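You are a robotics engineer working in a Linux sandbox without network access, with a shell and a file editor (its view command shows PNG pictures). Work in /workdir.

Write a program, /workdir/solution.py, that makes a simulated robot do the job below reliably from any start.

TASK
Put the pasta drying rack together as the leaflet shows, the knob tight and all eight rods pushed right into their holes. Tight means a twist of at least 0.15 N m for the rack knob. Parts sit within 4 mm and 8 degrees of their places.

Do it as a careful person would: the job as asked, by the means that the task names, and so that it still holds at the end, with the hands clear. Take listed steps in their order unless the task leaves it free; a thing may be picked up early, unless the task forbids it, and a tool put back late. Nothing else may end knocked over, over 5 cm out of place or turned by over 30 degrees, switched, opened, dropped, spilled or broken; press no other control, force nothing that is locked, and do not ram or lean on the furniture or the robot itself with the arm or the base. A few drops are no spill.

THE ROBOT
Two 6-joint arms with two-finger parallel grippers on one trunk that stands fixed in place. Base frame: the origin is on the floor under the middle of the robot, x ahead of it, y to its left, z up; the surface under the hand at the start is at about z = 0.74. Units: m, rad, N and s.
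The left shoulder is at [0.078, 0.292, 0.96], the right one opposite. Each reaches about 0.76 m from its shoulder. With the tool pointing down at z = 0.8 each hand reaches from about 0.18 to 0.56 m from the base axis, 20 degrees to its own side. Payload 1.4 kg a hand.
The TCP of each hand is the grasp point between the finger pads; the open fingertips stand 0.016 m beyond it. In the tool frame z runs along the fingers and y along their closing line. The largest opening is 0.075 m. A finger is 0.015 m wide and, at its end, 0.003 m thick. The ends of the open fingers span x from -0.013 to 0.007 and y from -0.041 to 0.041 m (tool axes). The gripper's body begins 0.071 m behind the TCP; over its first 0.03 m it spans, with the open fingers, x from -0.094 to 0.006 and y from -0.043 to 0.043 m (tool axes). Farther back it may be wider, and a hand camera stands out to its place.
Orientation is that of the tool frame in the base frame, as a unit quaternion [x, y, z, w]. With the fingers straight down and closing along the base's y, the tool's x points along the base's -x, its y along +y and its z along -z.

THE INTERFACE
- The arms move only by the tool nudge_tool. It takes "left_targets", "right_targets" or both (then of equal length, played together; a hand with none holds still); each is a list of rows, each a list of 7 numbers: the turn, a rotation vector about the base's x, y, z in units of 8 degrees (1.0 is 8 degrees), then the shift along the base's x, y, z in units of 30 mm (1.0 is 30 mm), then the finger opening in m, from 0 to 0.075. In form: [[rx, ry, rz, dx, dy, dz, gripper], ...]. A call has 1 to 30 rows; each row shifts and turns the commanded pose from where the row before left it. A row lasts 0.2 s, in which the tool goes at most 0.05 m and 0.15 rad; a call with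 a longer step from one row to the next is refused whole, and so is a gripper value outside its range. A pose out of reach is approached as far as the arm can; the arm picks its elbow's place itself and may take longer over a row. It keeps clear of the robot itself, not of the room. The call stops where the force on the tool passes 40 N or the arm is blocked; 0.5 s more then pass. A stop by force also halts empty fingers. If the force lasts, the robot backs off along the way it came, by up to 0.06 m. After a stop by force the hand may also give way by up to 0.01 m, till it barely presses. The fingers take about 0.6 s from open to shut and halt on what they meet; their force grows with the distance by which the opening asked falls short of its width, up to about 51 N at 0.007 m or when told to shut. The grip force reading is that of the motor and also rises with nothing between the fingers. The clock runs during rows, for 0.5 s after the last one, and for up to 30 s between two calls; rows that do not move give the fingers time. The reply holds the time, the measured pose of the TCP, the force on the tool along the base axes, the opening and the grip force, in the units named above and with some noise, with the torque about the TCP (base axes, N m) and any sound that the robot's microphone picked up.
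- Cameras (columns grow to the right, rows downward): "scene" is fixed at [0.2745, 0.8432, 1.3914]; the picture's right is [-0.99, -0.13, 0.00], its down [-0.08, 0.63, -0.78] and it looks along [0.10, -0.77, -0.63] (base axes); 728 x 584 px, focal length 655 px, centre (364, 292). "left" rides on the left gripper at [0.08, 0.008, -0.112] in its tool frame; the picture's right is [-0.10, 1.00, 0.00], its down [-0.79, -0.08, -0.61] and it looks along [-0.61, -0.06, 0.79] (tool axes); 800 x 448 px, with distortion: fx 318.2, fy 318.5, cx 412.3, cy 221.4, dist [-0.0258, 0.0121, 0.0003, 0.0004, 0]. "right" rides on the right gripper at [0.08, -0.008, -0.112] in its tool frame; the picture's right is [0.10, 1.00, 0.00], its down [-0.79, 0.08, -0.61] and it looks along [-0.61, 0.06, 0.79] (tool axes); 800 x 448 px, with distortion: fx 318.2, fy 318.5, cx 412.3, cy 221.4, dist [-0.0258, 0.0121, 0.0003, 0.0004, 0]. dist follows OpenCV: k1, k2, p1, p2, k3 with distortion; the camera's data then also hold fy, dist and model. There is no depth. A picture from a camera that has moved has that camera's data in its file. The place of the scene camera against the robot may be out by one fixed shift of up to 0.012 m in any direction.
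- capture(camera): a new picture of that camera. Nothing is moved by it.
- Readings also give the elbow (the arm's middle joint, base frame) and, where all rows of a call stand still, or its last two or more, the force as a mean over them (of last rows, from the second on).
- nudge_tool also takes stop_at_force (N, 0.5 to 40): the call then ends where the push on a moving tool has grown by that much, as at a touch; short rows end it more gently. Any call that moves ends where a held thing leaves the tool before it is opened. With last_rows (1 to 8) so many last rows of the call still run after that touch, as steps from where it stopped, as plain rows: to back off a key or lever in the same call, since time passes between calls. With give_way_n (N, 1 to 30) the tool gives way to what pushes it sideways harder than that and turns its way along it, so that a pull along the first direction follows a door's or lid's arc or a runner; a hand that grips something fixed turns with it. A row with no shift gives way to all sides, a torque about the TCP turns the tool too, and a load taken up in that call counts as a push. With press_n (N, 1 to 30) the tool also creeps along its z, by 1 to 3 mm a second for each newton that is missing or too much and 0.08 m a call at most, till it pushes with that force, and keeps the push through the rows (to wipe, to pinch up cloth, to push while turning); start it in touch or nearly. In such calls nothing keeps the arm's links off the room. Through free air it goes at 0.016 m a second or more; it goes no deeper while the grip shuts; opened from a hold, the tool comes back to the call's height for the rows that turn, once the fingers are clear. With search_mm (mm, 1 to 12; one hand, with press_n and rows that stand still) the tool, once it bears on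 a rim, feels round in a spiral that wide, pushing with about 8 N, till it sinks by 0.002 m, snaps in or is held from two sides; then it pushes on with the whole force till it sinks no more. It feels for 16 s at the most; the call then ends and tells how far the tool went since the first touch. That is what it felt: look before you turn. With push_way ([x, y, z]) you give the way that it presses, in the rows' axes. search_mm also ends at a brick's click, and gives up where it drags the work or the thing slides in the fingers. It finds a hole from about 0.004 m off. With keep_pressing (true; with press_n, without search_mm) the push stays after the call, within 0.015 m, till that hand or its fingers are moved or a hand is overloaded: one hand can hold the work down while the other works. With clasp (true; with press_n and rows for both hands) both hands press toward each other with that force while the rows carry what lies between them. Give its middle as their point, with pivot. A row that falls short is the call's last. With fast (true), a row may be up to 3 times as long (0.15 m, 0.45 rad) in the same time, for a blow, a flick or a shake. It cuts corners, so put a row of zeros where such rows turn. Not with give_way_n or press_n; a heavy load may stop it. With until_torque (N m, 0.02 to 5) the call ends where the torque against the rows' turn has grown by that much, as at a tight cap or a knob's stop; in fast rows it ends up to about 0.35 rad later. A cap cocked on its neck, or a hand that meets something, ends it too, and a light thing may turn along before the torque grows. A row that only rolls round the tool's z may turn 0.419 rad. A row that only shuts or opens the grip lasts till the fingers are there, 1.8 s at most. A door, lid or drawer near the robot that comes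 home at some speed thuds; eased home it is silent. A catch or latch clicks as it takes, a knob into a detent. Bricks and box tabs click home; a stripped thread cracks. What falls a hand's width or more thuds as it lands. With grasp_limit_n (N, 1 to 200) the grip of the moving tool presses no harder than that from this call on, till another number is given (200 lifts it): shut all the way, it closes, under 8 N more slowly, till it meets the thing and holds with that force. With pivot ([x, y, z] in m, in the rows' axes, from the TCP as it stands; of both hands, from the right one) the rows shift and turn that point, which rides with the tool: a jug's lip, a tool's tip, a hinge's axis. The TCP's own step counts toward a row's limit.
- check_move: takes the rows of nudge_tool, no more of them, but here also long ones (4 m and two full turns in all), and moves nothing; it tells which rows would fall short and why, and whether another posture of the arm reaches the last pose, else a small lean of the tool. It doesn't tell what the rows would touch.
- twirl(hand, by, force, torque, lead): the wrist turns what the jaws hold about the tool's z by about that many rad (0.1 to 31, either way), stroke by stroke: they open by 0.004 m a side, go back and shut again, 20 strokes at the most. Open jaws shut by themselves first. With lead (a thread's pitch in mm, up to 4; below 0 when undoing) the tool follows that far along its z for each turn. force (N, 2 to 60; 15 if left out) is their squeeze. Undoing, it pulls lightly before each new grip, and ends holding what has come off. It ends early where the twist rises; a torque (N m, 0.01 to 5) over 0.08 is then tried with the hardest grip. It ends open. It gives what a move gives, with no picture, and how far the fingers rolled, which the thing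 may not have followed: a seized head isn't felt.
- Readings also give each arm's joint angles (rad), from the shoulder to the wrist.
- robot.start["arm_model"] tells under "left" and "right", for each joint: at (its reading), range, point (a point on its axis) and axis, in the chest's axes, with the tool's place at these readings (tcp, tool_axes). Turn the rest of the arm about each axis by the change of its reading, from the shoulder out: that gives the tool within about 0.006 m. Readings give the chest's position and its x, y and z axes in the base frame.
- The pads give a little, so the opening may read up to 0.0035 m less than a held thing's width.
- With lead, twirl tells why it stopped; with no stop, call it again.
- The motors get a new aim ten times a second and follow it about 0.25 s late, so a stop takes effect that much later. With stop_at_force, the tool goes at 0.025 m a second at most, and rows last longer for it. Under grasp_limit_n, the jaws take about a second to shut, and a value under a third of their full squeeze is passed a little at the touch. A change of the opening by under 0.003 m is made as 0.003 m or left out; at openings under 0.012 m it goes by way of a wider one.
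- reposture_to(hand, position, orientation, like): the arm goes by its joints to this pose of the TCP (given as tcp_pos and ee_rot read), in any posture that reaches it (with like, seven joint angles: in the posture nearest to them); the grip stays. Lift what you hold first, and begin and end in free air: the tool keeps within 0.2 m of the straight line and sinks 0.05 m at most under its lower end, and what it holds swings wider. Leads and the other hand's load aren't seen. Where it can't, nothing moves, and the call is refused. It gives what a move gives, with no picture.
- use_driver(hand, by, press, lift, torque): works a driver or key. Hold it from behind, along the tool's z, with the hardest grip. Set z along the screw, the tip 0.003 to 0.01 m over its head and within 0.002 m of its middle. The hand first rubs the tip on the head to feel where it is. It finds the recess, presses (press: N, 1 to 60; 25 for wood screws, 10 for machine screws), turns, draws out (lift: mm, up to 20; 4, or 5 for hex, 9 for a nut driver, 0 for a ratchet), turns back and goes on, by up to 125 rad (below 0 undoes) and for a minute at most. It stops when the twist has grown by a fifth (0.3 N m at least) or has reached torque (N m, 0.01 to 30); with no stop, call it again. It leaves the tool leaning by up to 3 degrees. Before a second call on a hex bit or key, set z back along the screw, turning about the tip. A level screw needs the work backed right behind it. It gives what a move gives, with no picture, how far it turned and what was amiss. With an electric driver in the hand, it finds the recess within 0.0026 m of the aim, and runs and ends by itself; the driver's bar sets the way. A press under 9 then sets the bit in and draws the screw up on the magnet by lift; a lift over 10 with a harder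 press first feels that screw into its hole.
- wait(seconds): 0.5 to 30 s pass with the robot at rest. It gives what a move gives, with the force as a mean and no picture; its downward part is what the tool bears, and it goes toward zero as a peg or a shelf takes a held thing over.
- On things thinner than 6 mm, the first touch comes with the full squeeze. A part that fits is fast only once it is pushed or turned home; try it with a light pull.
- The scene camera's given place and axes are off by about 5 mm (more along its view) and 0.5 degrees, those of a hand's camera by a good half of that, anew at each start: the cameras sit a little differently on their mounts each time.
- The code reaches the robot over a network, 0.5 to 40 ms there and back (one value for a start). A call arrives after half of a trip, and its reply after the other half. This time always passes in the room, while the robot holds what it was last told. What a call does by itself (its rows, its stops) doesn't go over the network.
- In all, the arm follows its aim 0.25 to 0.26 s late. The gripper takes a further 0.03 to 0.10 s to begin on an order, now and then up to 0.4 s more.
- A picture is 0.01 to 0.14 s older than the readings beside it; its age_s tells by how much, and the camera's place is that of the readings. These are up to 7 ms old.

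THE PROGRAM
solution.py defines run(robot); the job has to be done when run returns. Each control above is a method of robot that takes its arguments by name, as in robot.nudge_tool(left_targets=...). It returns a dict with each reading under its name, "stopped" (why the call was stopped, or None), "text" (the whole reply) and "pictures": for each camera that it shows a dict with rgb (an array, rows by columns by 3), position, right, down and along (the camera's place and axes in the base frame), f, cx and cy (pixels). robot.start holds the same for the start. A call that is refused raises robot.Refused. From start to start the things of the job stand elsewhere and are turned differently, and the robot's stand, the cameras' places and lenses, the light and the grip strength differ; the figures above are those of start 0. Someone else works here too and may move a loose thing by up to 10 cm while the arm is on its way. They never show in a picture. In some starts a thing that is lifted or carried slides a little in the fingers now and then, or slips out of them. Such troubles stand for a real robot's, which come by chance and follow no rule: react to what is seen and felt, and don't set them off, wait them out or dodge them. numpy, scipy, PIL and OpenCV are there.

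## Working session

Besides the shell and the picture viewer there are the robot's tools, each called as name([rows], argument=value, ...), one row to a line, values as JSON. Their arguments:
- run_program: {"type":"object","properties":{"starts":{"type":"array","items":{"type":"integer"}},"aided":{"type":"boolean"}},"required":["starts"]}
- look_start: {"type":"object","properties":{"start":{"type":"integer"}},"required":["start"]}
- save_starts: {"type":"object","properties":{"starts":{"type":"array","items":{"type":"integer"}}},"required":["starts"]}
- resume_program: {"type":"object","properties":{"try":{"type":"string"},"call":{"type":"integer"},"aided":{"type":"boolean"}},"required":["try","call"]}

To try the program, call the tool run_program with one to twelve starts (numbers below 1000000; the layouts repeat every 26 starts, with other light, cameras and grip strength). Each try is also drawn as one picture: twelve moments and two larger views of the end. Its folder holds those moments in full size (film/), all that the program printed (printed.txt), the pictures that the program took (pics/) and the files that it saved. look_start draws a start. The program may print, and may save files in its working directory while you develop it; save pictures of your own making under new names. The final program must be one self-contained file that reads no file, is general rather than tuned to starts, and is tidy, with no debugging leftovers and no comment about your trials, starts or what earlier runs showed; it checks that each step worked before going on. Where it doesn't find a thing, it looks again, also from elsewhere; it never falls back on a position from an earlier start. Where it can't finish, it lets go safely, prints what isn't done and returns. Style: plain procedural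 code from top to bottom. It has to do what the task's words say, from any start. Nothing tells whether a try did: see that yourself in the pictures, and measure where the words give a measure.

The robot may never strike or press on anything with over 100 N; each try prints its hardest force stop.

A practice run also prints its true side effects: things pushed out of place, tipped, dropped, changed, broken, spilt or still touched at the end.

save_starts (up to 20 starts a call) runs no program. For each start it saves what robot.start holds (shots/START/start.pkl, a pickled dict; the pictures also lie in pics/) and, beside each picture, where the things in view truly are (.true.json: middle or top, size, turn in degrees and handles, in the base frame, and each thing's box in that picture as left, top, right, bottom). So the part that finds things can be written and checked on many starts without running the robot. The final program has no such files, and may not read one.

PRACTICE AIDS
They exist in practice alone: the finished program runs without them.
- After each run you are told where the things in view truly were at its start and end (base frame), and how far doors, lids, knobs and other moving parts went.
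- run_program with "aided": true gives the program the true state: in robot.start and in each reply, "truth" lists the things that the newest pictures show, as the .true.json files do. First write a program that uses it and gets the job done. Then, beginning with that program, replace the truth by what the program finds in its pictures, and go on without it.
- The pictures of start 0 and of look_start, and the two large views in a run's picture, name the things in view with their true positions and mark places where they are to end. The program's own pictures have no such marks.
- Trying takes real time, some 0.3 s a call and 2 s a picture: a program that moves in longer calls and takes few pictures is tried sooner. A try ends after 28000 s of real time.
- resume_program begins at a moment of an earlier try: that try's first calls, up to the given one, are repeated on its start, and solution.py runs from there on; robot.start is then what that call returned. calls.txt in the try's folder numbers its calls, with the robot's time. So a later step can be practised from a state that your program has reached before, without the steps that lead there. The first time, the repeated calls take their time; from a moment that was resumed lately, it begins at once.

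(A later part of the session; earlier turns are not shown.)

```bash
cd /workdir && cat src/task.py
```

```text
# ---------------------------------------------------------------- the foot, the post and what goes on it

RIMS = {UPPER: [0.0105], POST: [0.0245], RED: [0.079, 0.055], SPACER: [0.0552, 0.031], GREEN: [0.0215], KNOB: [0.0092]}
OVER_RIM = 0.0065
UNDERSIDE = {UPPER: 0.014, POST: POST_END, RED: 0.012, SPACER: 0.017, GREEN: 0.012, KNOB: 0.016}
KNOB_STARTED = 0.0085


def blockers():
    """The loose parts that lie where the foot has to go."""
    lower_bar = part_boxes(LOWER, WORLD["site"])
    return [name for name in loose() if name != LOWER and clearance(name, where(name), lower_bar if name == UPPER else foot_boxes()) < 0.012]


def choose_site():
    """Picks the rack's place: within easy reach of both arms, with room to turn, and with few parts to clear away."""
    options, lower_bar = [], where(LOWER)[:3, 3]
    for x, y, yaw in product(np.arange(0.36, 0.56, 0.01), np.arange(-0.12, 0.121, 0.01), (np.pi / 4, -np.pi / 4)):
        WORLD["site"] = pose([x, y, TABLE + 0.014], rz(yaw))
        room = min(box_distance(WORLD["site"][:3, 3], fixture_boxes(), 0.2) - 0.02, x - WORLD["table"][0] + 0.005) - FOOT_RADIUS
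        cost = ((x - 0.41) / 0.05) ** 2 + (y / 0.045) ** 2 + 250 * max(-room, 0) + np.linalg.norm(lower_bar - WORLD["site"][:3, 3])
        options.append((cost + 0.7 * len(blockers()), WORLD["site"]))
    WORLD["site"] = min(options, key=lambda option: option[0])[1]


def out_of_reach_later():
    """The parts that can be got at now, but not once the rack stands."""
    names = [name for name in STACK[1:] if name in loose() and not can_take(name, job_of(name)["boxes"])]
    return [name for name in names if can_take(name, obstacles([name])) or name != POST and np.isfinite(plan_drawing(name)[0])]


def shake_rack(shift, tilt):
    """Adds doubt about the rack after a touch: its foot may have slid, and its post may lean in its loose seat."""
    loosen(LOWER, [shift, shift, 0, 0, 0, 8 * shift])
    if POST in WORLD["rack"]:
        loosen(POST, [0.0002, 0.0002, 0, tilt, tilt, 0.004], pose(apply(where(POST), [0, 0, -0.12])))


def relocate_rack(pic, poses):
    """Tries other poses for the foot, with all that stands on it, and takes the one with which the picture agrees best, if it agrees well."""
    parts, saved, fits = WORLD["rack"] + list(WORLD["holes"].values()), snapshot(), []
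    for T in poses:
        THINGS[LOWER]["T"] = T
        scores = list(fit_picture(pic, parts)[0].values()) or [0.0]
        fits.append((np.sum(scores) - 0.5 * len(scores), np.mean(scores), where(LOWER)))
        restore(saved)
    _, score, T = max(fits, key=lambda fit: fit[0])
    if score > 0.72:
        THINGS[LOWER]["T"] = WORLD["site"] = T
        measure(pic, parts)
    return score > 0.72


def off_seat(name):
    """How a part lies against its seat: sideways, in height and in angle."""
    step = step_between(nearest_turn(name, seat(name)), where(name))
    return np.hypot(step[0], step[1]), step[2], np.linalg.norm(step[3:])


def seated(name):
    aside, height, angle = off_seat(name)
    return aside < 0.003 and abs(height) < (KNOB_STARTED if name == KNOB else 0.0025) and angle < (0.25 if name == KNOB else 0.11)


def join_rack(name):
    """From now on a part counts as being in its seat, with the little play that it has there."""
    if name != LOWER:
        under, T = SEAT[name][0], nearest_turn(name, seat(name))
        lift = np.clip(off_seat(name)[1], 0, KNOB_STARTED) if name == KNOB else 0
        put(name, inv(where(under)) @ shifted(T, lift * UP), [0.0002, 0.0002, 0.001 if name == KNOB else 0.0002, 0.002, 0.002, 0.025], under)
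    WORLD["rack"].append(name)


def lay_lower_bar():
    set_down(LOWER, WORLD["site"])
    if np.linalg.norm((where(LOWER) - WORLD["site"])[:2, 3]) > 0.015:
        raise Setback("the %s has not come to lie at its site" % LOWER)
    join_rack(LOWER)


def fit_on(name):
    """Lowers a held part onto the rack, guided by both hands' cameras, and lets it go in its seat.

    Its rims are the heights over the seat below which it is past an edge that it can catch on."""
    hand, under, guides = carrier(name), SEAT[name][0], WORLD["rack"][2:] or list(WORLD["rack"])

    def aim(height):
        return tool_for(name, shifted(nearest_turn(name, seat(name)), height * UP))

    def fine_aim(height):
        tip = apply(THINGS[name]["T"], -UNDERSIDE[name] * np.sign(where(name)[2, 2]) * UP)
        return aim(height), tip, allowing(0.0005, 0.0022, 0.014)

    def look_twice():
        if max(*look(OTHER[hand], [name, *guides])[1:], *check_hold(name, guides)) < AGREES:
            raise Setback("the %s is not where it was" % under)

    def line_up(height):
        go_straight(hand, aim(height), 0.2)
        for _ in range(3):
            look_twice()
            if fine_step(hand, *fine_aim(height))[0] < 1.4:
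                break
            settle({hand: fine_aim(height)}, 3)

    def gets_past(rim):
        step = fine_step(hand, *fine_aim(rim - 0.005))[1]
        follow({hand: timed(hand, true_joints(hand) + [0 * step, step], 0.12)}, False)
        return off_seat(name)[1] < rim

    stand_back(OTHER[hand])
    shake_rack(0.002, 0.003)
    carry(name, job_of(name), guides)
    point = seat(name)[:3, 3] + (RIMS[name][0] + OVER_RIM - UNDERSIDE[name]) * UP
    watch(OTHER[hand], [name, GREEN if name == KNOB else under], point, reached(hand, [aim(0.0)]))
    look_twice()
    for rim in RIMS[name]:
        if rim == RIMS[name][0]:
            line_up(rim + OVER_RIM)
        else:
            go_straight(hand, aim(rim + OVER_RIM), 0.12, False)
        for attempt in range(6):
            if attempt:
                shake_rack(0.002, 0.004)
                line_up(rim + OVER_RIM)
            if gets_past(rim):
                break
        else:
            raise Setback("the %s does not go on" % name)
    for height in np.linspace(off_seat(name)[1], 0.001, 1 + int(np.ceil(off_seat(name)[1] / 0.014)))[1:] if name != KNOB else ():
        go_straight(hand, aim(height), 0.12, False)
        if off_seat(name)[1] > height + 0.004:
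            break
    let_go(name)
    shake_rack(0.002, 0.004)
    T = nearest_turn(name, seat(name))
    put(name, inv(where(under)) @ shifted(T, 0.007 * (name == KNOB) * UP), [0.001, 0.001, 0.004, 0.02, 0.02, 0.03], under)
    seen = max(look(camera, [name, *guides])[0] for camera in (OTHER[hand], hand))
    if seen < AGREES or not seated(name):
        forget(name)
        raise Setback("the %s does not sit in its place" % name)
    join_rack(name)


# ---------------------------------------------------------------- the knob

KNOB_OPENING, TWIST, MOST_TWIST = 0.046, 0.5, 0.75


def knob_arc(hand):
    """The cost, the lean and the headings of the widest clockwise stroke that a hand can make on the knob."""
    centre, options = where(KNOB)[:3, 3], []
    for half, lean in product((52, 44, 36, 28), (48, 56, 40)):
        headings = bearing(hand, centre) + np.radians(np.linspace(half, -half, 15))
        cost = hold_costs(hand, KNOB_OPENING, knob_poses(np.radians(lean), headings), 0 * UP, obstacles([KNOB])).max()
        options.append((cost + (52 - half) / 6 + abs(lean - 48) / 16, np.radians(lean), headings))
    return min(options, key=lambda option: option[0])


def knob_poses(lean, headings):
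    return pose(where(KNOB)[:3, 3] + 0.002 * UP, tool_axes(headings, lean))


def turning_hand():
    """The hand that can turn the knob best, with the lean and the headings of its stroke."""
    arcs = {hand: knob_arc(hand) for hand in SIDE}
    hand = min(SIDE, key=lambda hand: arcs[hand][0])
    if np.isinf(arcs[hand][0]):
        raise Setback("no hand can turn the %s" % KNOB)
    return hand, *arcs[hand][1:]


def hold_foot(hand, coming):
    """Takes the foot by the end of a bar, clear of the other arm's coming joint angles."""
    options = []
    for name, S, lean in product((LOWER, UPPER), symmetries(LOWER), (28, 35, 45, 52)):
        G = S @ pose([-0.08, 0, 0.004], tool_axes(0, np.radians(lean)))
        cost = hold_costs(hand, 0.06, (where(name) @ G)[None], 0 * UP, obstacles([name]))[0]
        if np.isfinite(cost):
            apart = arm_gaps(hand, *arm_balls(hand, reached(hand, [where(name) @ G]), 0.06), coming)[0]
            options.append((cost + 100 * max(0.06 - apart, 0) + abs(lean - 45) / 20, name, G))
    if not options:
        raise Setback("the %s hand cannot hold the foot" % hand)
    take_hold(hand, *min(options, key=lambda option: option[0])[1:])


def check_knob(hand):
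    """How high the knob stands over its seat."""
    shake_rack(0.003, 0.004)
    loosen(KNOB, [0.0002, 0.0002, 0.002, 0.003, 0.003, 0])
    if look(hand, [KNOB, GREEN, POST, SPACER])[0] < ABSENT:
        raise Setback("the %s is not on the post" % KNOB)
    return off_seat(KNOB)[1]


def tighten():
    """Screws the knob down stroke by stroke, while the other hand holds the foot, until two strokes in a row meet the twist."""
    hand, lean, headings = turning_hand()
    stand_back(hand)
    hold_foot(OTHER[hand], reached(hand, knob_poses(lean, headings)))
    shake_rack(0.002, 0.003)
    reach_for(hand, KNOB, inv(where(KNOB)) @ knob_poses(lean, headings[0]), KNOB_OPENING)
    stops = 0
    for stroke in range(40):
        grip(hand, 0.0)
        if abs(ARMS[hand]["width"] - WIDTH[KNOB] + 0.001) > 0.004:
            raise Setback("the fingers have missed the %s" % KNOB)
        stopped = follow({hand: rows_through(hand, knob_poses(lean, headings[1:]), 0.5 if stops else 0.9)}, False, until_torque=TWIST)["stopped"]
        stops = stops + 1 if stopped else 0
        ARMS[hand]["opening"] = KNOB_OPENING
        T = tool_pose(hand)
        back = headings[wrap(headings - np.arctan2(T[1, 2], T[0, 2])) > -0.02][::-1]
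        follow({hand: rows_through(hand, knob_poses(lean, back if len(back) else headings[:1]), 1.0)}, fingers_first=True)
        height = check_knob(hand) if stopped or stroke % 5 == 4 else None
        if stopped and ("torque" not in stopped or height > 0.002):
            raise Setback("the hand was stopped before the %s was down" % KNOB)
        if stops == 2:
            break
    else:
        raise Setback("the %s has not come tight" % KNOB)
    WORLD["tight"] = True
    grip(OTHER[hand], 0.06)
    back_off(SIDE)
    shake_rack(0.003, 0.003)
    look(OTHER[hand], [LOWER, UPPER, POST])


def turn_rack(angle):
    """Turns the whole rack clockwise by its knob, which only makes that tighter."""
    hand, lean, headings = turning_hand()
    stand_back(OTHER[hand])
    sweep = min(angle + 0.03, headings[0] - headings[-1])
    headings = headings.mean() + np.linspace(sweep / 2, -sweep / 2, 15)
    take_hold(hand, KNOB, inv(where(KNOB)) @ knob_poses(lean, headings[0]))
    start, centre, before = where(LOWER), where(KNOB)[:3, 3], tool_pose(hand)
    follow({hand: rows_through(hand, knob_poses(lean, headings[1:]), 0.5)}, False, until_torque=MOST_TWIST)
    turned = yaw_of(tool_pose(hand)[:3, :3] @ before[:3, :3].T) + 0.03
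    THINGS[LOWER]["T"] = swung(start, centre, turned)
    shake_rack(0.005, 0.003)
    grip(hand, approach_opening(KNOB))
    back_off([hand])
    pic = picture(hand)
    if min(compare(pic, [GREEN, RED, KNOB, SPACER])[:2]) < AGREES:
        if not relocate_rack(pic, [swung(start, centre, part) for part in np.linspace(turned, 0, 2 + int(abs(turned) / 0.17))]):
            raise Setback("the rack has not turned as it should")


# ---------------------------------------------------------------- the rods

def opposite(hole):
    return hole[0], (hole[1] + 2) % 4


def turn_needed(hole):
    """The clockwise angle that would bring a hole, or the one opposite, to face left."""
    out = -hole_pose(hole, 0)[:3, 2]
    return (np.arctan2(out[1], out[0]) - np.pi / 2 + 0.22) % np.pi - 0.22


def open_holes():
    """The holes still to be filled or pushed home, of the red hub first."""
    holes = [[(hub, side) for side in range(4) if (hub, side) not in WORLD["home"]] for hub in (RED, GREEN)]
    return holes[0] or holes[1]


def tip_in(rod, hole):
    """Where a rod's tip lies in a hole: across it, both ways, and in depth."""
    T = where(rod)
    mouth = hole_pose(hole, 0) @ pose([0, 0, ROD_HALF])
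    return apply(inv(mouth), T[:3, 3] + ROD_HALF * np.sign(T[:3, 2] @ mouth[:3, 2]) * T[:3, 2])


def choose_rod(hand):
    """The rod that a hand can best take to its hole; one that lies in the way of the foot goes first."""
    options = []
    for rod in [rod for rod in loose() if rod in RODS and rod not in WORLD["chosen"].values()]:
        cost = min(plan_transfer(rod, rod_job(rod, hand))[0], 20) - 10 * SIDE[hand] * np.clip(where(rod)[1, 3] - where(RED)[1, 3], -0.1, 0.1)
        options.append((cost - 30 * (clearance(rod, where(rod), foot_boxes(12)) < 0.005 and can_take(rod, obstacles([rod]))), rod))
    if not options:
        raise Setback("no rod is left for the %s hand" % hand)
    return min(options)[1]


def retake_rod(hand, hole):
    """Takes hold of a rod that sits in its hole."""
    rod = WORLD["holes"][hole]
    relabel(rod, where(rod) @ pose(R=rx(np.pi * (where(rod)[:3, 2] @ hole_pose(hole, 0)[:3, 2] < 0))))
    job = rod_job(rod, hand)
    costs, poses = grasp_costs(hand, rod, where(rod) @ symmetries(rod)[:36], job["way"] / 2, job["boxes"])
    best = np.argmin(costs + grasps(rod)[1])
    relabel(rod, poses[best])
    take_hold(hand, rod, grasps(rod)[0][best])
    take_over(hand, rod)
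    del WORLD["holes"][hole]
    return rod


def push_pair():
    """Pushes two rods into opposite holes at once, so that each holds the rack against the other."""
    pair = WORLD["pair"]

    def aim(hand, depth):
        return tool_for(rods[hand], nearest_turn(rods[hand], hole_pose(pair[hand], depth)))

    def depth_of(hand):
        return tip_in(rods[hand], pair[hand])[2]

    def look_at_tips(hands):
        if max(max(check_hold(rods[hand], [pair[hand][0], POST])) for hand in hands) < AGREES:
            raise Setback("the rack is not where it was")

    def push(force):
        paths = {hand: reached(hand, [aim(hand, depth_of(hand) + 0.001)] * 3) for hand in SIDE}
        follow(paths, False, {hand: np.append(force * hole_pose(pair[hand], 0)[:3, 2], np.zeros(3)) for hand in SIDE})

    rods = {hand: carried(hand)[0] for hand in SIDE if carried(hand)}
    outside = list(rods)
    shake_rack(0.002, 0.003)
    for hand in outside:
        carry(rods[hand], rod_job(rods[hand], hand), [pair[hand][0], POST])
    rods.update({hand: retake_rod(hand, pair[hand]) for hand in SIDE if hand not in outside})
    for attempt in range(5):
        if outside:
            follow({hand: straight_rows(hand, aim(hand, -0.005), 0.2) for hand in outside}, not attempt)
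            shake_rack(0.001 * attempt, 0.002 + 0.003 * attempt)
            for _ in range(2):
                look_at_tips(outside)
                settle({hand: (aim(hand, -0.004), apply(THINGS[rods[hand]]["T"], ROD_HALF * UP),
                               allowing(0.0005, 0.0015, 0.02, hole_pose(pair[hand], 0)[:3, 2])) for hand in outside})
            for depth in (0.004, 0.01):
                follow({hand: straight_rows(hand, aim(hand, depth), 0.1) for hand in outside}, False)
        for force in (2, 4, 6, 8, 9):
            push(force)
        home = depth_of("left") + depth_of("right") > 2 * HOLE_DEPTH - 0.005
        push(2)
        if home:
            break
        shake_rack(0.005, 0.015)
        look_at_tips(SIDE)
        outside = [hand for hand in SIDE if depth_of(hand) < 0.008]
        follow({hand: [true_joints(hand)] * 2 for hand in SIDE}, False)
    else:
        raise Setback("a rod does not go into the %s" % pair["left"][0])
    for hand, rod in rods.items():
        if slipped_out(rod):
            raise Setback("a rod has slipped out of the fingers")
    for hand, rod in rods.items():
        ARMS[hand]["opening"] = approach_opening(rod)
        sit_in(rod, pair[hand], HOLE_DEPTH, 0.0007)
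    WORLD["chosen"], WORLD["home"] = {}, WORLD["home"] | set(pair.values())
    play({hand: [ARMS[hand]["aim"]] for hand in SIDE})
    back_off(SIDE)
    shake_rack(0.004, 0.006)
    check_rods([rod for hand, rod in rods.items() if unseen(hand, [rod])])


def sit_in(rod, hole, depth, doubt):
    """From now on a rod counts as sitting in a hole, where it droops a little."""
    mouth = hole_pose(hole, 0) @ pose([0, 0, ROD_HALF + depth / 2])
    put(rod, inv(where(hole[0])) @ displaced(mouth, np.append(np.zeros(3), 0.055 * np.cross(mouth[:3, 2], UP))) @ pose([0, 0, depth / 2 - ROD_HALF]),
        np.zeros(6), hole[0])
    loosen(rod, [0.0003, 0.0003, doubt, 0.016, 0.016, 0], mouth)
    WORLD["holes"][hole] = rod


def unseen(camera, rods):
    """Measures rods in their holes, and returns those that the camera does not show there."""
    return [rod for rod, score in zip(rods, look(camera, [*rods, RED, GREEN, POST])) if score < AGREES] if rods else []


def check_rods(rods):
    """Looks from more places for rods that have not been seen in their holes, and notes which of all rods are no longer right home."""
    rods = unseen("scene", rods)
    for hand in [*SIDE, *SIDE]:
        if rods:
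            stand_back(OTHER[hand])
            watch(hand, rods, where(rods[0])[:3, 3])
            rods = unseen(hand, rods)
    for rod in rods:
        forget(rod)
    WORLD["home"] = {hole for hole in WORLD["home"] if tip_in(WORLD["holes"][hole], hole)[2] > HOLE_DEPTH - 0.0025}
    if rods:
        raise Setback("a rod is not in its hole")


def work_on_rods():
    """Does one step towards filling the next two holes: turns the rack, fetches a rod, or pushes the pair home."""
    hole = min(open_holes(), key=turn_needed)
    held = [name for hand in SIDE for name in carried(hand)]
    if turn_needed(hole) > (0.45 if held else 0.2):
        WORLD["chosen"] = {}
        return move_aside(held[0]) if held else turn_rack(turn_needed(hole))
    hole = hole if hole_pose(hole, 0)[1, 2] < 0 else opposite(hole)
    WORLD["pair"] = {"left": hole, "right": opposite(hole)}
    for hand in SIDE:
        if WORLD["pair"][hand] in WORLD["holes"]:
            WORLD["chosen"].pop(hand, None)
        elif WORLD["chosen"].get(hand) not in loose() + held:
            WORLD["chosen"][hand] = choose_rod(hand)
    for name in held:
        if name not in WORLD["chosen"].values() or not ready(name):
            return move_aside(name)
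    waiting = [rod for rod in WORLD["chosen"].values() if rod not in held]
    return fetch(waiting[0]) if waiting else push_pair()


def inspect():
    """Looks the finished rack over from both sides."""
    doubtful = set(RODS)
    for rod in RODS:
        loosen(rod, [0, 0, 0.002, 0, 0, 0], where(rod))
    for hand in SIDE:
        stand_back(OTHER[hand])
        watch(hand, RODS, where(SPACER)[:3, 3] + [0, 0.05 * SIDE[hand], 0])
        doubtful &= set(unseen(hand, RODS))
    check_rods(sorted(doubtful))
    WORLD["inspected"] = not open_holes()


# ---------------------------------------------------------------- the whole job

MOST_IDLE_STEPS = 30


def search_on_rack(pic):
    """Looks whether the part that is due, or a rod, has come to rest on the rack itself."""
    due = [name for name in STACK if name not in WORLD["rack"]]
    if due and due[0] in missing() and due[0] != LOWER:
        name = due[0]
        tries = [try_place(pic, name, shifted(seat(name), height * UP), [0.002, 0.002, 0.004, 0.05, 0.05, 0.1])
                 for height in np.arange(0, RIMS[name][0] + OVER_RIM, 0.007)]
        score, T = max(tries, key=lambda found: found[0])
        if score > 0.72:
            put(name, T, [0.002, 0.002, 0.003, 0.03, 0.03, 0.05])
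            measure(pic, [name] + WORLD["rack"])
    for hole in WORLD["pair"].values() if not due else ():
        rods = [name for name in missing() if name in RODS]
        if rods and hole not in WORLD["holes"]:
            tries = [try_place(pic, rods[0], hole_pose(hole, depth), [0.003, 0.004, 0.004, 0.06, 0.06, 0.06]) for depth in (0.01, 0.018)]
            if max(score for score, _ in tries) > 0.75:
                sit_in(rods[0], hole, 0.012, 0.004)
                measure(pic, [rods[0], hole[0]])


def search_rack(pic):
    """Looks for the rack near the place where a picture does not show it."""
    T = where(LOWER)
    places = [place for place in likely_places(pic, LOWER, lying(LOWER)[0], 4) if np.linalg.norm(place[:2] - T[:2, 3]) < 0.13]
    turns = np.arange(4 if WORLD["holes"] else 2 if UPPER in WORLD["rack"] else 1) * np.pi / 2
    shake_rack(0.006, 0.003)
    relocate_rack(pic, [T] + [pose([x, y, T[2, 3]], rz(yaw + extra)) for x, y, yaw in places for extra in turns])


def take_stock(pic):
    """Measures everything in a picture, and looks for the parts that are missing or that it does not show where they were."""
    scores = measure(pic, [name for name in known() if not carrier(name)])
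    if np.mean([scores[name] for name in WORLD["rack"] if name in scores] or [1]) < 0.45:
        search_rack(pic)
    doubtful = {name: THINGS.pop(name) for name in loose() if scores.get(name, 1) < 0.45}
    if WORLD["rack"]:
        search_on_rack(pic)
    search_missing(pic, True)
    THINGS.update({name: thing for name, thing in doubtful.items() if name not in THINGS})


def find_missing():
    """Looks for lost parts from ever other places."""
    for index, hand in product(range(len(OVERVIEWS)), SIDE):
        T = overview_pose(hand, index)
        if missing() and gaps(hand, reached(hand, T), OPEN, obstacles(carried(hand)), load_balls(hand)) > 0.02:
            stand_back(OTHER[hand])
            travel(hand, T)
            take_stock(picture(hand))
            if missing():
                take_stock(picture("scene"))
    if missing():
        raise Setback("not found: %s" % ", ".join(missing()))


def get_clear():
    """After a setback, frees each hand from what it touches; a part that it still holds stays in it."""
    for hand in SIDE:
        for name in carried(hand):
            if slipped_out(name):
                forget(name)
        near = gaps(hand, true_joints(hand), ARMS[hand]["width"], obstacles(carried(hand)), load_balls(hand)) < 0.012
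        if near and carried(hand):
            go_straight(hand, shifted(tool_pose(hand), way_out(carried(hand)[0])), 0.2, False)
        elif near:
            grip(hand, min(OPEN, ARMS[hand]["width"] + 0.02))
            back_off([hand])
    if WORLD["rack"]:
        shake_rack(0.008, 0.004)
    for hand in SIDE:
        take_stock(picture(hand))


def next_step():
    """Does the next thing that the job needs."""
    take_stock(picture("scene"))
    find_missing()
    due = [name for name in STACK if name not in WORLD["rack"]]
    held = [name for hand in SIDE for name in carried(hand)]
    if due:
        name = due[0]
        first = (blockers() or out_of_reach_later()) if name in (LOWER, UPPER) and not held else []
        if held and held[0] != name:
            move_aside(held[0])
        elif name != LOWER and not held and seated(name):
            join_rack(name)
        elif first:
            move_aside(first[0]) if can_take(first[0], obstacles(first[:1])) else make_way(first[0])
        elif ready(name):
            lay_lower_bar() if name == LOWER else fit_on(name)
        else:
            fetch(name)
    elif not WORLD["tight"]:
        tighten()
    elif open_holes():
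        work_on_rods()
    else:
        inspect()


def give_up():
    """Puts down what the hands hold and says what is not done."""
    for hand in SIDE:
        try:
            get_clear()
            for name in carried(hand):
                move_aside(name)
        except (Setback, WORLD["robot"].Refused) as trouble:
            print("While putting things down:", trouble)
    left = ["the %s is not in place" % name for name in STACK if name not in WORLD["rack"]]
    left += ["the knob is not tight"] * (not WORLD["tight"]) + ["%d rods are not home" % (8 - len(WORLD["home"]))] * (len(WORLD["home"]) < 8)
    print("Not done:", "; ".join(left) or "the last look over the rack")


def run(robot):
    begin(robot)
    work(robot)


def work(robot):
    most_done, idle, shaken = 0, 0, False
    while not WORLD["inspected"] and idle < MOST_IDLE_STEPS:
        try:
            if WORLD["site"] is None:
                survey()
                choose_site()
            if shaken:
                get_clear()
            next_step()
            shaken = False
        except (Setback, robot.Refused) as trouble:
            print("Setback:", trouble)
            shaken, WORLD["failures"] = True, WORLD["failures"] + 1
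        done, idle = len(WORLD["rack"]) + len(WORLD["home"]) + WORLD["tight"], idle + 1
        if done > most_done:
            most_done, idle, WORLD["failures"] = done, 0, 0
    if WORLD["inspected"]:
        print("The rack is together, its knob tight and its eight rods home.")
    else:
        give_up()
    for hand in SIDE:
        try:
            stand_back(hand)
        except (Setback, robot.Refused) as trouble:
            print("While standing back:", trouble)
```

```bash
cd /workdir && cat src/handling.py
```

```text
# ---------------------------------------------------------------- choosing how to hold a part and where to put it

STACK = [LOWER, UPPER, POST, RED, SPACER, GREEN, KNOB]
WIDTH = {LOWER: 0.04, UPPER: 0.04, POST: 0.026, RED: 0.0586, GREEN: 0.0586, SPACER: 0.028, KNOB: 0.031, **dict.fromkeys(RODS, 0.01)}
SEAT = {UPPER: (LOWER, pose(R=rz(np.pi / 2))), POST: (UPPER, pose([0, 0, 0.014 - POST_SHOULDER])),
        RED: (POST, pose([0, 0, POST_COLLAR + 0.012])), SPACER: (POST, pose([0, 0, POST_COLLAR + 0.041])),
        GREEN: (POST, pose([0, 0, POST_COLLAR + 0.07], rz(np.pi / 4))), KNOB: (POST, pose([0, 0, POST_COLLAR + 0.098]))}
HOVER = {LOWER: 0.035, UPPER: 0.034, POST: 0.046, RED: 0.111, SPACER: 0.087, GREEN: 0.053, KNOB: 0.029}
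LIFT = 0.035 * UP
FOOT_RADIUS, HOLE_DEPTH, DIP = 0.122, 0.019, 0.007


@lru_cache(maxsize=None)
def symmetries(name):
    """The turns after which a part looks the same."""
    count = 2 if name in (LOWER, UPPER) else 36 if name in RODS + [KNOB] else 4
    turns = rz(2 * np.pi * np.arange(count) / count)
    return pose(R=np.vstack([turns, turns @ rx(np.pi)]) if name in RODS + [RED, SPACER, GREEN] else turns)


def nearest_turn(name, T):
    """Of the poses in which a part looks as it does in T, the one nearest to how it lies."""
    poses, R = T @ symmetries(name), where(name)[:3, :3]
    T = poses[(poses[:, :3, :3] * R).sum((1, 2)).argmax()]
    return T @ pose(R=rz(yaw_of(T[:3, :3].T @ R))) if name in RODS + [KNOB] else T


def approach_opening(name):
    return min(OPEN, WIDTH[name] + 0.02)


@lru_cache(maxsize=None)
def grasps(name):
    """The tool's poses in a part's frame at which the part can be held, and their costs.

    A spot gives a point on the part as it lies, how far the TCP stays short of it, the tool's heading and a cost."""
    height, R = lying(name)[0][:2]
    if name in (LOWER, UPPER):
        spots = [(-0.042, 0, 0, 0, 0), (0.042, 0, 0, 0, 0), (-0.065, 0, 0, 0, 1), (-0.085, -0.002, 0.004, 0, 3)]
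        leans, best = range(-14, 57, 7), 21
    elif name == POST:
        spots = [(x, 0, 0, heading, abs(x) * 12) for x in (-0.06, -0.03, -0.012, 0.005, 0.022) for heading in (0, np.pi)]
        leans, best = range(-30, 51, 5), -10
    elif name in RODS:
        spots = [(-0.023, 0, 0.008, 0, 0), (-0.023, 0, 0.011, 0, 0.4), (-0.023, 0.002, 0.013, 0, 1.5)]
        leans, best = range(0, 56, 5), 20
    else:
        x, z = {SPACER: (-0.006, 0.006), KNOB: (0, 0.005)}.get(name, (-0.018, 0.003))
        spots = [(0, 0.003 * (name == KNOB), 0, 0, 0), (0.6 * x, 0.6 * z, 0.006, 0, 0.6), (x, z, 0.011, 0, 2)]
        leans, best = [*range(-50, -8, 14), *range(-8, 61, 4), *range(70, 150, 10)], 44
    found, balls = [], hand_balls(approach_opening(name))
    for (x, z, short, heading, cost), lean in product(spots, np.radians(leans)):
        G = backed(pose([x, 0, z], tool_axes(heading, lean)), short)
        tip = G[2, 3] - 0.016 * np.cos(lean) - 0.006 * abs(np.sin(lean))
        G = pose(R=R.T) @ shifted(G, max(0.0035 - height - tip, 0) * UP)
        if (box_distance(apply(G, balls[:, :3]), part_boxes(name, np.eye(4))) - balls[:, 3]).min() > 0.002:
            found.append((G, cost + min(((np.degrees(lean) - best) / (14 if name in RODS else 30)) ** 2, 5)))
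    return tuple(np.array(column) for column in zip(*found))


def hold_costs(hand, opening, T, way, boxes, lenient=False):
    """The cost of holding something at each of the tool's poses: the hand comes or goes along its fingers, and moves with it along a way."""
    costs = np.full(T.shape[:-2], np.inf)
    usable = (T[..., 2, 2] < 0.4) & (solve_arm(hand, T)[1] > -0.25)
    if usable.any():
        T = T[usable]
        Q, room = joints_for(hand, np.stack([T, backed(T, 0.025), backed(T, 0.055), shifted(T, way / 2), shifted(T, way)], 1))
        room, gap = room.min(1), np.full(len(T), -1.0)
        inside = room > (0.018 if lenient else 0.035)
        if inside.any():
            gap[inside] = gaps(hand, Q[inside], opening, boxes).min(1)
        strain = 0.006 / np.maximum(room, 0.03) ** 2 + 0.3 * (Q[:, 0, 4] - np.pi / 2) ** 2 + 1.5 * T[:, 2, 1] ** 2
        costs[usable] = np.where(gap > (-0.002 if lenient else 0.001), strain + 400 * np.maximum(0.003 - gap, 0), np.inf)
    return costs


def grasp_costs(hand, name, poses, way, boxes, among=slice(None)):
    """For each grasp, the least cost of holding a part at one of the poses, and that pose."""
    costs = hold_costs(hand, approach_opening(name), poses[:, None] @ grasps(name)[0][among], way, boxes)
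    return costs.min(0), poses[costs.argmin(0)]


def pick_costs(hand, name, boxes):
    """For each grasp, the cost of taking a part from where it lies, and its pose for that. Setbacks make the choice vary."""
    costs, poses = grasp_costs(hand, name, where(name) @ symmetries(name), way_out(name), boxes)
    return costs + grasps(name)[1] + WORLD["chance"].uniform(0, 0.7 * WORLD["failures"], len(costs)), poses


def can_take(name, boxes):
    return any(np.isfinite(pick_costs(hand, name, boxes)[0]).any() for hand in SIDE)


def loose():
    """The parts that lie about."""
    return [name for name in known() if not THINGS[name]["parent"] and name not in WORLD["rack"]]


def seat(name):
    """The pose in which a part belongs: on the part under it or, before that one is in place, over the site."""
    if name == LOWER:
        return WORLD["site"]
    under, T = SEAT[name]
    return (where(under) if under in WORLD["rack"] else seat(under)) @ T


def hole_pose(hole, depth):
    """The pose of a rod whose tip is so deep in a hole; a hole is a hub and the number of its side."""
    hub, side = hole
    return where(hub) @ pose(R=rz(side * np.pi / 2)) @ pose([HUB_HALF - depth + ROD_HALF, 0, 0], ry(-np.pi / 2))


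def way_out(name):
    """The straight move that takes a part clear of what it lies on or sits in."""
    T = where(name)
    if name in SEAT and WORLD["rack"]:
        off = T[:3, 3] - seat(name)[:3, 3]
        if np.hypot(off[0], off[1]) < 0.015 and abs(T[2, 2]) > 0.9:
            return max(HOVER[name] - off[2], 0.005) * UP
    if name in RODS and RED in WORLD["rack"] and T[2, 3] > TABLE + 0.12:
        off = (T[:3, 3] - where(RED)[:3, 3]) * [1, 1, 0]
        return np.clip(0.12 - np.linalg.norm(off), 0.005, 0.04) * unit(off)
    return LIFT


def spot_job(name, T):
    """A job names a part's goals, the way back from them, what stands about, and the hands that may do it."""
    return {"goals": T @ symmetries(name), "way": LIFT, "boxes": obstacles([name]), "hands": list(SIDE)}


def rod_job(name, hand, skip=()):
    """The job of taking a rod to the hand's next hole; the hand keeps to its side of the rack."""
    T = hole_pose(WORLD["pair"][hand], HOLE_DEPTH)
    middle = pose(where(RED)[:3, 3] + 0.2 * UP, T[:3, :3]), np.array([0.25, 0.12, 0.022])
    return {"goals": T @ symmetries(name)[:36], "way": -0.044 * T[:3, 2], "boxes": obstacles([name, *skip]) + [middle], "hands": [hand]}


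def job_of(name, skip=()):
    """The job of taking a part to where it belongs, among the things as they will stand by then."""
    if name in RODS:
        hands = [hand for hand, rod in WORLD["chosen"].items() if rod == name]
        return rod_job(name, hands[0], skip) if hands else dict(spot_job(name, where(name)), hands=[])
    before = [part for part in STACK[:STACK.index(name)] if part not in WORLD["rack"]]
    boxes = obstacles([name, *before, *skip]) + [box for part in before for box in part_boxes(part, seat(part))]
    return {"goals": seat(name) @ symmetries(name), "way": HOVER[name] * UP, "boxes": boxes, "hands": list(SIDE)}


def goal_costs(hand, name, job):
    return grasp_costs(hand, name, job["goals"], job["way"], job["boxes"])[0]


def tool_for(name, T):
    """The tool's pose at which the part that it holds lies at T."""
    return T @ inv(THINGS[name]["T"])


def held_cost(name, job):
    """The cost of taking a part to a goal as it is held, and that goal."""
    costs = hold_costs(carrier(name), approach_opening(name), tool_for(name, job["goals"]), job["way"], job["boxes"], True)
    return costs.min() if carrier(name) in job["hands"] else np.inf, job["goals"][costs.argmin()]


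def plan_transfer(name, job):
    """The best way to take a part from where it lies to a goal: the cost, the hand, the grasp and the part's pose for it."""
    plans = []
    for hand in job["hands"]:
        costs, poses = pick_costs(hand, name, job["boxes"])
        costs = costs + goal_costs(hand, name, job)
        plans.append((costs.min(), hand, grasps(name)[0][costs.argmin()], poses[costs.argmin()]))
    return min(plans, key=lambda plan: plan[0])


def foot_boxes(count=2):
    """The foot at its site, as a cross or, with more bars, as the circle in which it turns."""
    return [box for k in range(count) for box in part_boxes(LOWER, WORLD["site"] @ pose(R=rz(k * np.pi / count)))]


def clearance(name, poses, boxes):
    """How far a part at each of the poses would be from the boxes."""
    balls = SHAPES[name]["balls"]
    return (box_distance(balls[:, :3] @ poses[..., :3, :3].swapaxes(-1, -2) + poses[..., None, :3, 3], boxes) - balls[:, 3]).min(-1)


def free_places(name, keep_off):
    """Poses in which a part could be put down clear of everything and of the rack's site, each with a cost, the best first."""
    edge, low, high = WORLD["table"]
    ways = lying(name)[name in RODS:] if name in RODS or abs(where(name)[2, 2]) < 0.8 else lying(name)[:1]
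    chance, places = WORLD["chance"], []
    for number, (height, R, length, _, period) in enumerate(ways):
        spots = chance.uniform([max(edge + 0.03, 0.24), low, TABLE + height], [0.68, high, TABLE + height], (5000, 3))
        yaws = chance.uniform(0, period, len(spots))
        poses = pose(spots, rz(yaws) @ R)
        gap = clearance(name, poses, obstacles([name]) + foot_boxes(12 if name in RODS else 2) + keep_off)
        reach = length * np.abs(rz(yaws)[:, :2, 0])
        beyond = np.maximum(edge + reach[:, 0] - spots[:, 0], np.maximum(low - spots[:, 1], spots[:, 1] - high) + reach[:, 1])
        costs = 2 * np.linalg.norm(spots - where(name)[:3, 3], axis=1) + 40 * np.maximum(0.04 - gap, 0) + 30 * np.maximum(beyond + 0.02, 0)
        places += [(costs[i] + 0.5 * number, poses[i]) for i in np.flatnonzero((gap > 0.014) & (beyond < 0.025))]
    return sorted(places, key=lambda place: place[0])


def plan_detour(name, job, keep_off=()):
    """The cost and the pose of a place on the table to which a part can be taken, and from which it can best be taken on to a goal."""
    def leg(T, ends, boxes):
        least = np.inf
        for hand, costs in ends.items():
            among = [i for i in np.argsort(costs)[:16] if np.isfinite(costs[i])]
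            if among:
                least = min(least, (grasp_costs(hand, name, T @ symmetries(name), LIFT, boxes, among)[0] + costs[among]).min())
        return least

    boxes = obstacles([name])
    firsts = {hand: pick_costs(hand, name, boxes)[0] for hand in SIDE if not carrier(name)}
    lasts = {hand: np.minimum(goal_costs(hand, name, job), 15) + grasps(name)[1] for hand in job["hands"]}
    floor = min([costs.min() for costs in firsts.values()], default=0.0)
    best, places = (np.inf, None), free_places(name, list(keep_off))
    for cost, T in places[:60] + places[60::max(1, len(places) // 300)]:
        if cost + floor < best[0] - 0.7:
            cost += min(leg(T, lasts, job["boxes"]), 20)
            if cost + floor < best[0]:
                cost += leg(T, firsts, boxes) if firsts else held_cost(name, spot_job(name, T))[0]
                best = min(best, (cost, T), key=lambda option: option[0])
    return best


def dipping_poses(point, turns):
    """The tool's poses in which the shut fingertips' lowest spot is at a point, for those turns that let the fingers rise steeply from there."""
    balls = hand_balls(0.0)
    centres = balls[:, :3] @ turns.swapaxes(1, 2)
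    bottoms = centres[..., 2] - balls[:, 3]
    tips = centres[np.arange(len(turns)), bottoms.argmin(1)] - balls[0, 3] * UP
    return pose(point - tips, turns)[bottoms[:, balls[:, 2] < -0.01].min(1) > bottoms.min(1) + DIP]


def drawing_holds(name, ahead, back):
    """The holds by which a far part can be drawn back along a direction: a pinch, a fingertip behind it or a fingertip in its hole.

    Each gives the tool's poses, the opening, how far the tool sinks on the way, and a cost. The spacer tips over when drawn by its hole."""
    T, light, holds = where(name), name in (SPACER, KNOB), []
    top = np.append(T[:2, 3], 2 * T[2, 3] - TABLE)
    heading, lean, roll = np.radians(list(product((0, 20, -20, 40, -40), range(30, 71, 4), (0, 30, -30, 50, -50, 68, -68)))).T
    turns = tool_axes(ahead + heading, lean, roll)
    holed = name in (RED, GREEN, SPACER) and abs(T[2, 2]) > 0.9
    if holed:
        holds.append((dipping_poses(top - DIP * UP, turns), 0.0, 0.016 * light, 16 * light))
    for x in (-0.06, 0.06) if name in (LOWER, UPPER) else (0,) if light or not holed else ():
        line = apply(T, [x, 0, 0]) - np.arange(0.01, 0.045, 0.002)[:, None] * back
        for point in line[box_distance(line, part_boxes(name, T)) > 0.007][:1]:
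            holds.append((dipping_poses(np.append(point[:2], top[2] - DIP), turns), 0.0, 0.0, 8 * light))
    heading, lean = np.radians(list(product(range(-24, 25, 8), range(40, 71, 3)))).T
    turns = tool_axes(ahead + heading, lean)
    square = np.abs(turns[:, :, 1] @ T[:3, :3]).max(1) > 0.98
    for short in (0.008, 0.012, 0.016, 0.023) if light else ():
        poses = backed(pose(top - 0.012 * UP, turns), short)
        holds.append((poses[square & (name == SPACER) | (short < 0.02)], 0.06, 0.0, 250 * (short - 0.008)))
    return holds


def plan_drawing(name):
    """How a part that lies too far off to be taken can be drawn in: the cost, the hand, the tool's pose in the part's frame, its opening and the way."""
    T, boxes, plans = where(name), obstacles([name]), [(np.inf,)]
    for hand, angle in product(SIDE, np.radians((0, 25, -25, 50, -50))):
        ahead = bearing(hand, T[:3, 3])
        back = -rz(ahead + angle)[:, 0]
        for (tools, opening, sink, extra), length in product(drawing_holds(name, ahead, back), (0.1, 0.07, 0.04)):
            way = length * back - sink * UP
            room = clearance(name, np.array([shifted(T, f * length * back) for f in (0.5, 1)]), boxes).min()
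            costs = hold_costs(hand, opening, tools, way, boxes) + 2 * tools[:, 2, 2] + WORLD["chance"].uniform(0, 0.7 * WORLD["failures"], len(tools))
            if room > 0 and length > 4 * sink and np.isfinite(costs).any():
                cost = costs.min() + extra + 200 * max(0.012 - room, 0) + 25 * (0.1 - length * np.cos(angle))
                plans.append((cost, hand, inv(T) @ tools[costs.argmin()], opening, way))
    return min(plans, key=lambda plan: plan[0])


def in_the_way(name):
    """The nearest loose part without which a part could be taken, or drawn in, and brought to its goal."""
    for other in sorted(set(loose()) - {name}, key=lambda other: clearance(other, where(other), part_boxes(name, where(name))))[:5]:
        job, thing = job_of(name, [other]), THINGS.pop(other)
        free = (any(np.isfinite(goal_costs(hand, name, job)).any() for hand in SIDE)
                and (can_take(name, obstacles([name])) or np.isfinite(plan_drawing(name)[0])))
        THINGS[other] = thing
        if free and can_take(other, obstacles([other])):
            return other
    raise Setback("no hand can get at the %s" % name)


# ---------------------------------------------------------------- taking, carrying and putting down

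def confirm(hand, name):
    """Measures a part from close by."""
    loosen(name, [0.002, 0.002, 0, 0, 0, 0.02])
    score = look(hand, [name])[0]
    if score < AGREES:
        if name in loose() or score < ABSENT and name in RODS + [KNOB]:
            forget(name)
        raise Setback("the %s is not where it was" % name)


def reach_for(hand, name, G, opening):
    """Brings the tool along its fingers to the pose G in a part's frame, after a look at the part."""
    ARMS[hand]["opening"] = opening
    travel(hand, backed(where(name) @ G, 0.055))
    confirm(hand, name)
    T = where(name) @ G
    go_straight(hand, backed(T, 0.02))
    go_straight(hand, T, 0.25)
    settle({hand: (T, np.zeros(3), allowing(0.0015, 0.0015, 0.02))})


def take_hold(hand, name, G):
    reach_for(hand, name, G, approach_opening(name))
    grip(hand, 0.0)
    if abs(ARMS[hand]["width"] - WIDTH[name] + 0.001) > 0.004:
        raise Setback("the fingers have missed the %s" % name)


def take_over(hand, name):
    """From now on a part moves with the hand, whose fingers have squared it."""
    hand_over(name, hand)
    loosen(name, [0.001, 0.002, 0.001, 0.02, 0.02, 0.03], tool_pose(hand))


def pick(name, job):
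    """Takes a part in the way that suits a job best, and lifts it clear."""
    _, hand, G, T = plan_transfer(name, job)
    stand_back(OTHER[hand])
    relabel(name, T)
    way = way_out(name)
    take_hold(hand, name, G)
    take_over(hand, name)
    go_straight(hand, shifted(tool_pose(hand), way), 0.4, way[2] == LIFT[2])
    check_hold(name)


def slipped_out(name):
    return ARMS[carrier(name)]["width"] < 0.5 * WIDTH[name]


def check_hold(name, others=()):
    """Measures how a part lies in the fingers, along with other things; returns how well those agree with the picture."""
    hand = carrier(name)
    if slipped_out(name):
        forget(name)
        raise Setback("the %s has slipped out of the fingers" % name)
    loosen(name, [0.001, 0.0002, 0.001, 0.003, 0.01, 0.003], tool_pose(hand))
    pic = picture(hand)
    scores = compare(pic, [name, *others])
    if scores[0] < 0.75 and search_in_hand(pic, name, scores[0]):
        scores = compare(pic, [name, *others])
    return scores[1:]


def search_in_hand(pic, name, score):
    """Looks for a part that may have slid or turned between the fingers; tells whether a better pose was found."""
    tool, grasp = tool_pose(pic["camera"]), THINGS[name]["T"]
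    tries = [try_place(pic, name, tool @ pose([x, 0, z], ry(angle)) @ grasp, [0.004, 0.004, 0.004, 0.08, 0.08, 0.08])
             for x, z, angle in [(0, 0, a) for a in (0, 0.2, -0.2, 0.4, -0.4)] + [(0.008, 0, 0), (-0.008, 0, 0), (0, 0.008, 0)]]
    best, T = max(tries, key=lambda found: found[0])
    if best > score + 0.08:
        put(name, inv(tool) @ T, [0.002, 0.002, 0.002, 0.03, 0.03, 0.03], pic["camera"])
    return best > score + 0.08


def carry(name, job, others=()):
    """Takes a held part to the start of the way to its goal and checks the hold; returns the goal."""
    goal = held_cost(name, job)[1]
    travel(carrier(name), tool_for(name, shifted(goal, job["way"])))
    check_hold(name, others)
    if np.isinf(held_cost(name, dict(job, goals=goal[None]))[0]):
        raise Setback("the %s has slid too far in the fingers" % name)
    return goal


def let_go(name, parent=None):
    hand = carrier(name)
    grip(hand, approach_opening(name))
    hand_over(name, parent)
    back_off([hand], 0.055)


def set_down(name, T):
    """Puts a held part down on the table."""
    hand = carrier(name)
    stand_back(OTHER[hand])
    goal = carry(name, spot_job(name, T))
    go_straight(hand, tool_for(name, shifted(goal, 0.008 * UP)), 0.4)
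    go_straight(hand, tool_for(name, shifted(goal, -0.001 * UP)), 0.2, False)
    let_go(name)
    enter(name, goal)
    confirm(hand, name)


def move_aside(name, keep_off=()):
    """Puts a part where it is out of the way and well placed for its turn."""
    T = plan_detour(name, job_of(name), keep_off)[1]
    if T is None:
        raise Setback("there is no place to put the %s down" % name)
    move_to(name, T)


def move_to(name, T):
    if not carrier(name):
        pick(name, spot_job(name, T))
    if np.isfinite(held_cost(name, spot_job(name, T))[0]):
        set_down(name, T)


def draw_in(name, hand, G, opening, way):
    """Draws a part along the table with the fingertips, which pinch it if they come open."""
    stand_back(OTHER[hand])
    push = {hand: np.array([0, 0, 0 if opening or name in (SPACER, KNOB) else -2.0, 0, 0, 0])}
    reach_for(hand, name, G if opening else pose((DIP + 0.004) * where(name)[2, :3]) @ G, opening)
    start = where(name)
    if opening:
        grip(hand, 0.0)
    else:
        follow({hand: straight_rows(hand, start @ G, 0.1)}, False, push)
    forget(name)
    follow({hand: straight_rows(hand, shifted(start @ G, way), 0.2)}, False, push)
    if opening:
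        grip(hand, opening)
    else:
        go_straight(hand, shifted(start @ G, way * [1, 1, 0] + 0.025 * UP), 0.2, False)
    back_off([hand], 0.07)
    search_missing(picture(hand), True)
    if name in THINGS and np.linalg.norm((where(name) - start)[:3, 3]) < 0.012:
        raise Setback("the %s has not come along" % name)


def make_way(name):
    """Draws in a part that cannot be taken where it lies, or moves another one that hinders it."""
    cost, *drawing = (np.inf,) if can_take(name, obstacles([name])) or name in RODS + [POST] else plan_drawing(name)
    if np.isfinite(cost):
        draw_in(name, *drawing)
    else:
        move_aside(in_the_way(name), part_boxes(name, where(name), 0.06) + part_boxes(name, job_of(name)["goals"][0], 0.05))


def fetch(name):
    """Does one step towards having a part in a hand that can take it to its goal."""
    job = job_of(name)
    if carrier(name):
        return move_aside(name)
    direct = plan_transfer(name, job)[0]
    cost, T = plan_detour(name, job) if direct > 5 else (np.inf, None)
    if min(direct, cost) > 40 or not any(np.isfinite(goal_costs(hand, name, job)).any() for hand in job["hands"]):
        make_way(name)
    elif cost + 2 < direct:
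        move_to(name, T)
    else:
        pick(name, job)


def ready(name):
    """Whether a part is in a hand that can take it to its goal."""
    return bool(carrier(name)) and np.isfinite(held_cost(name, job_of(name))[0])
```

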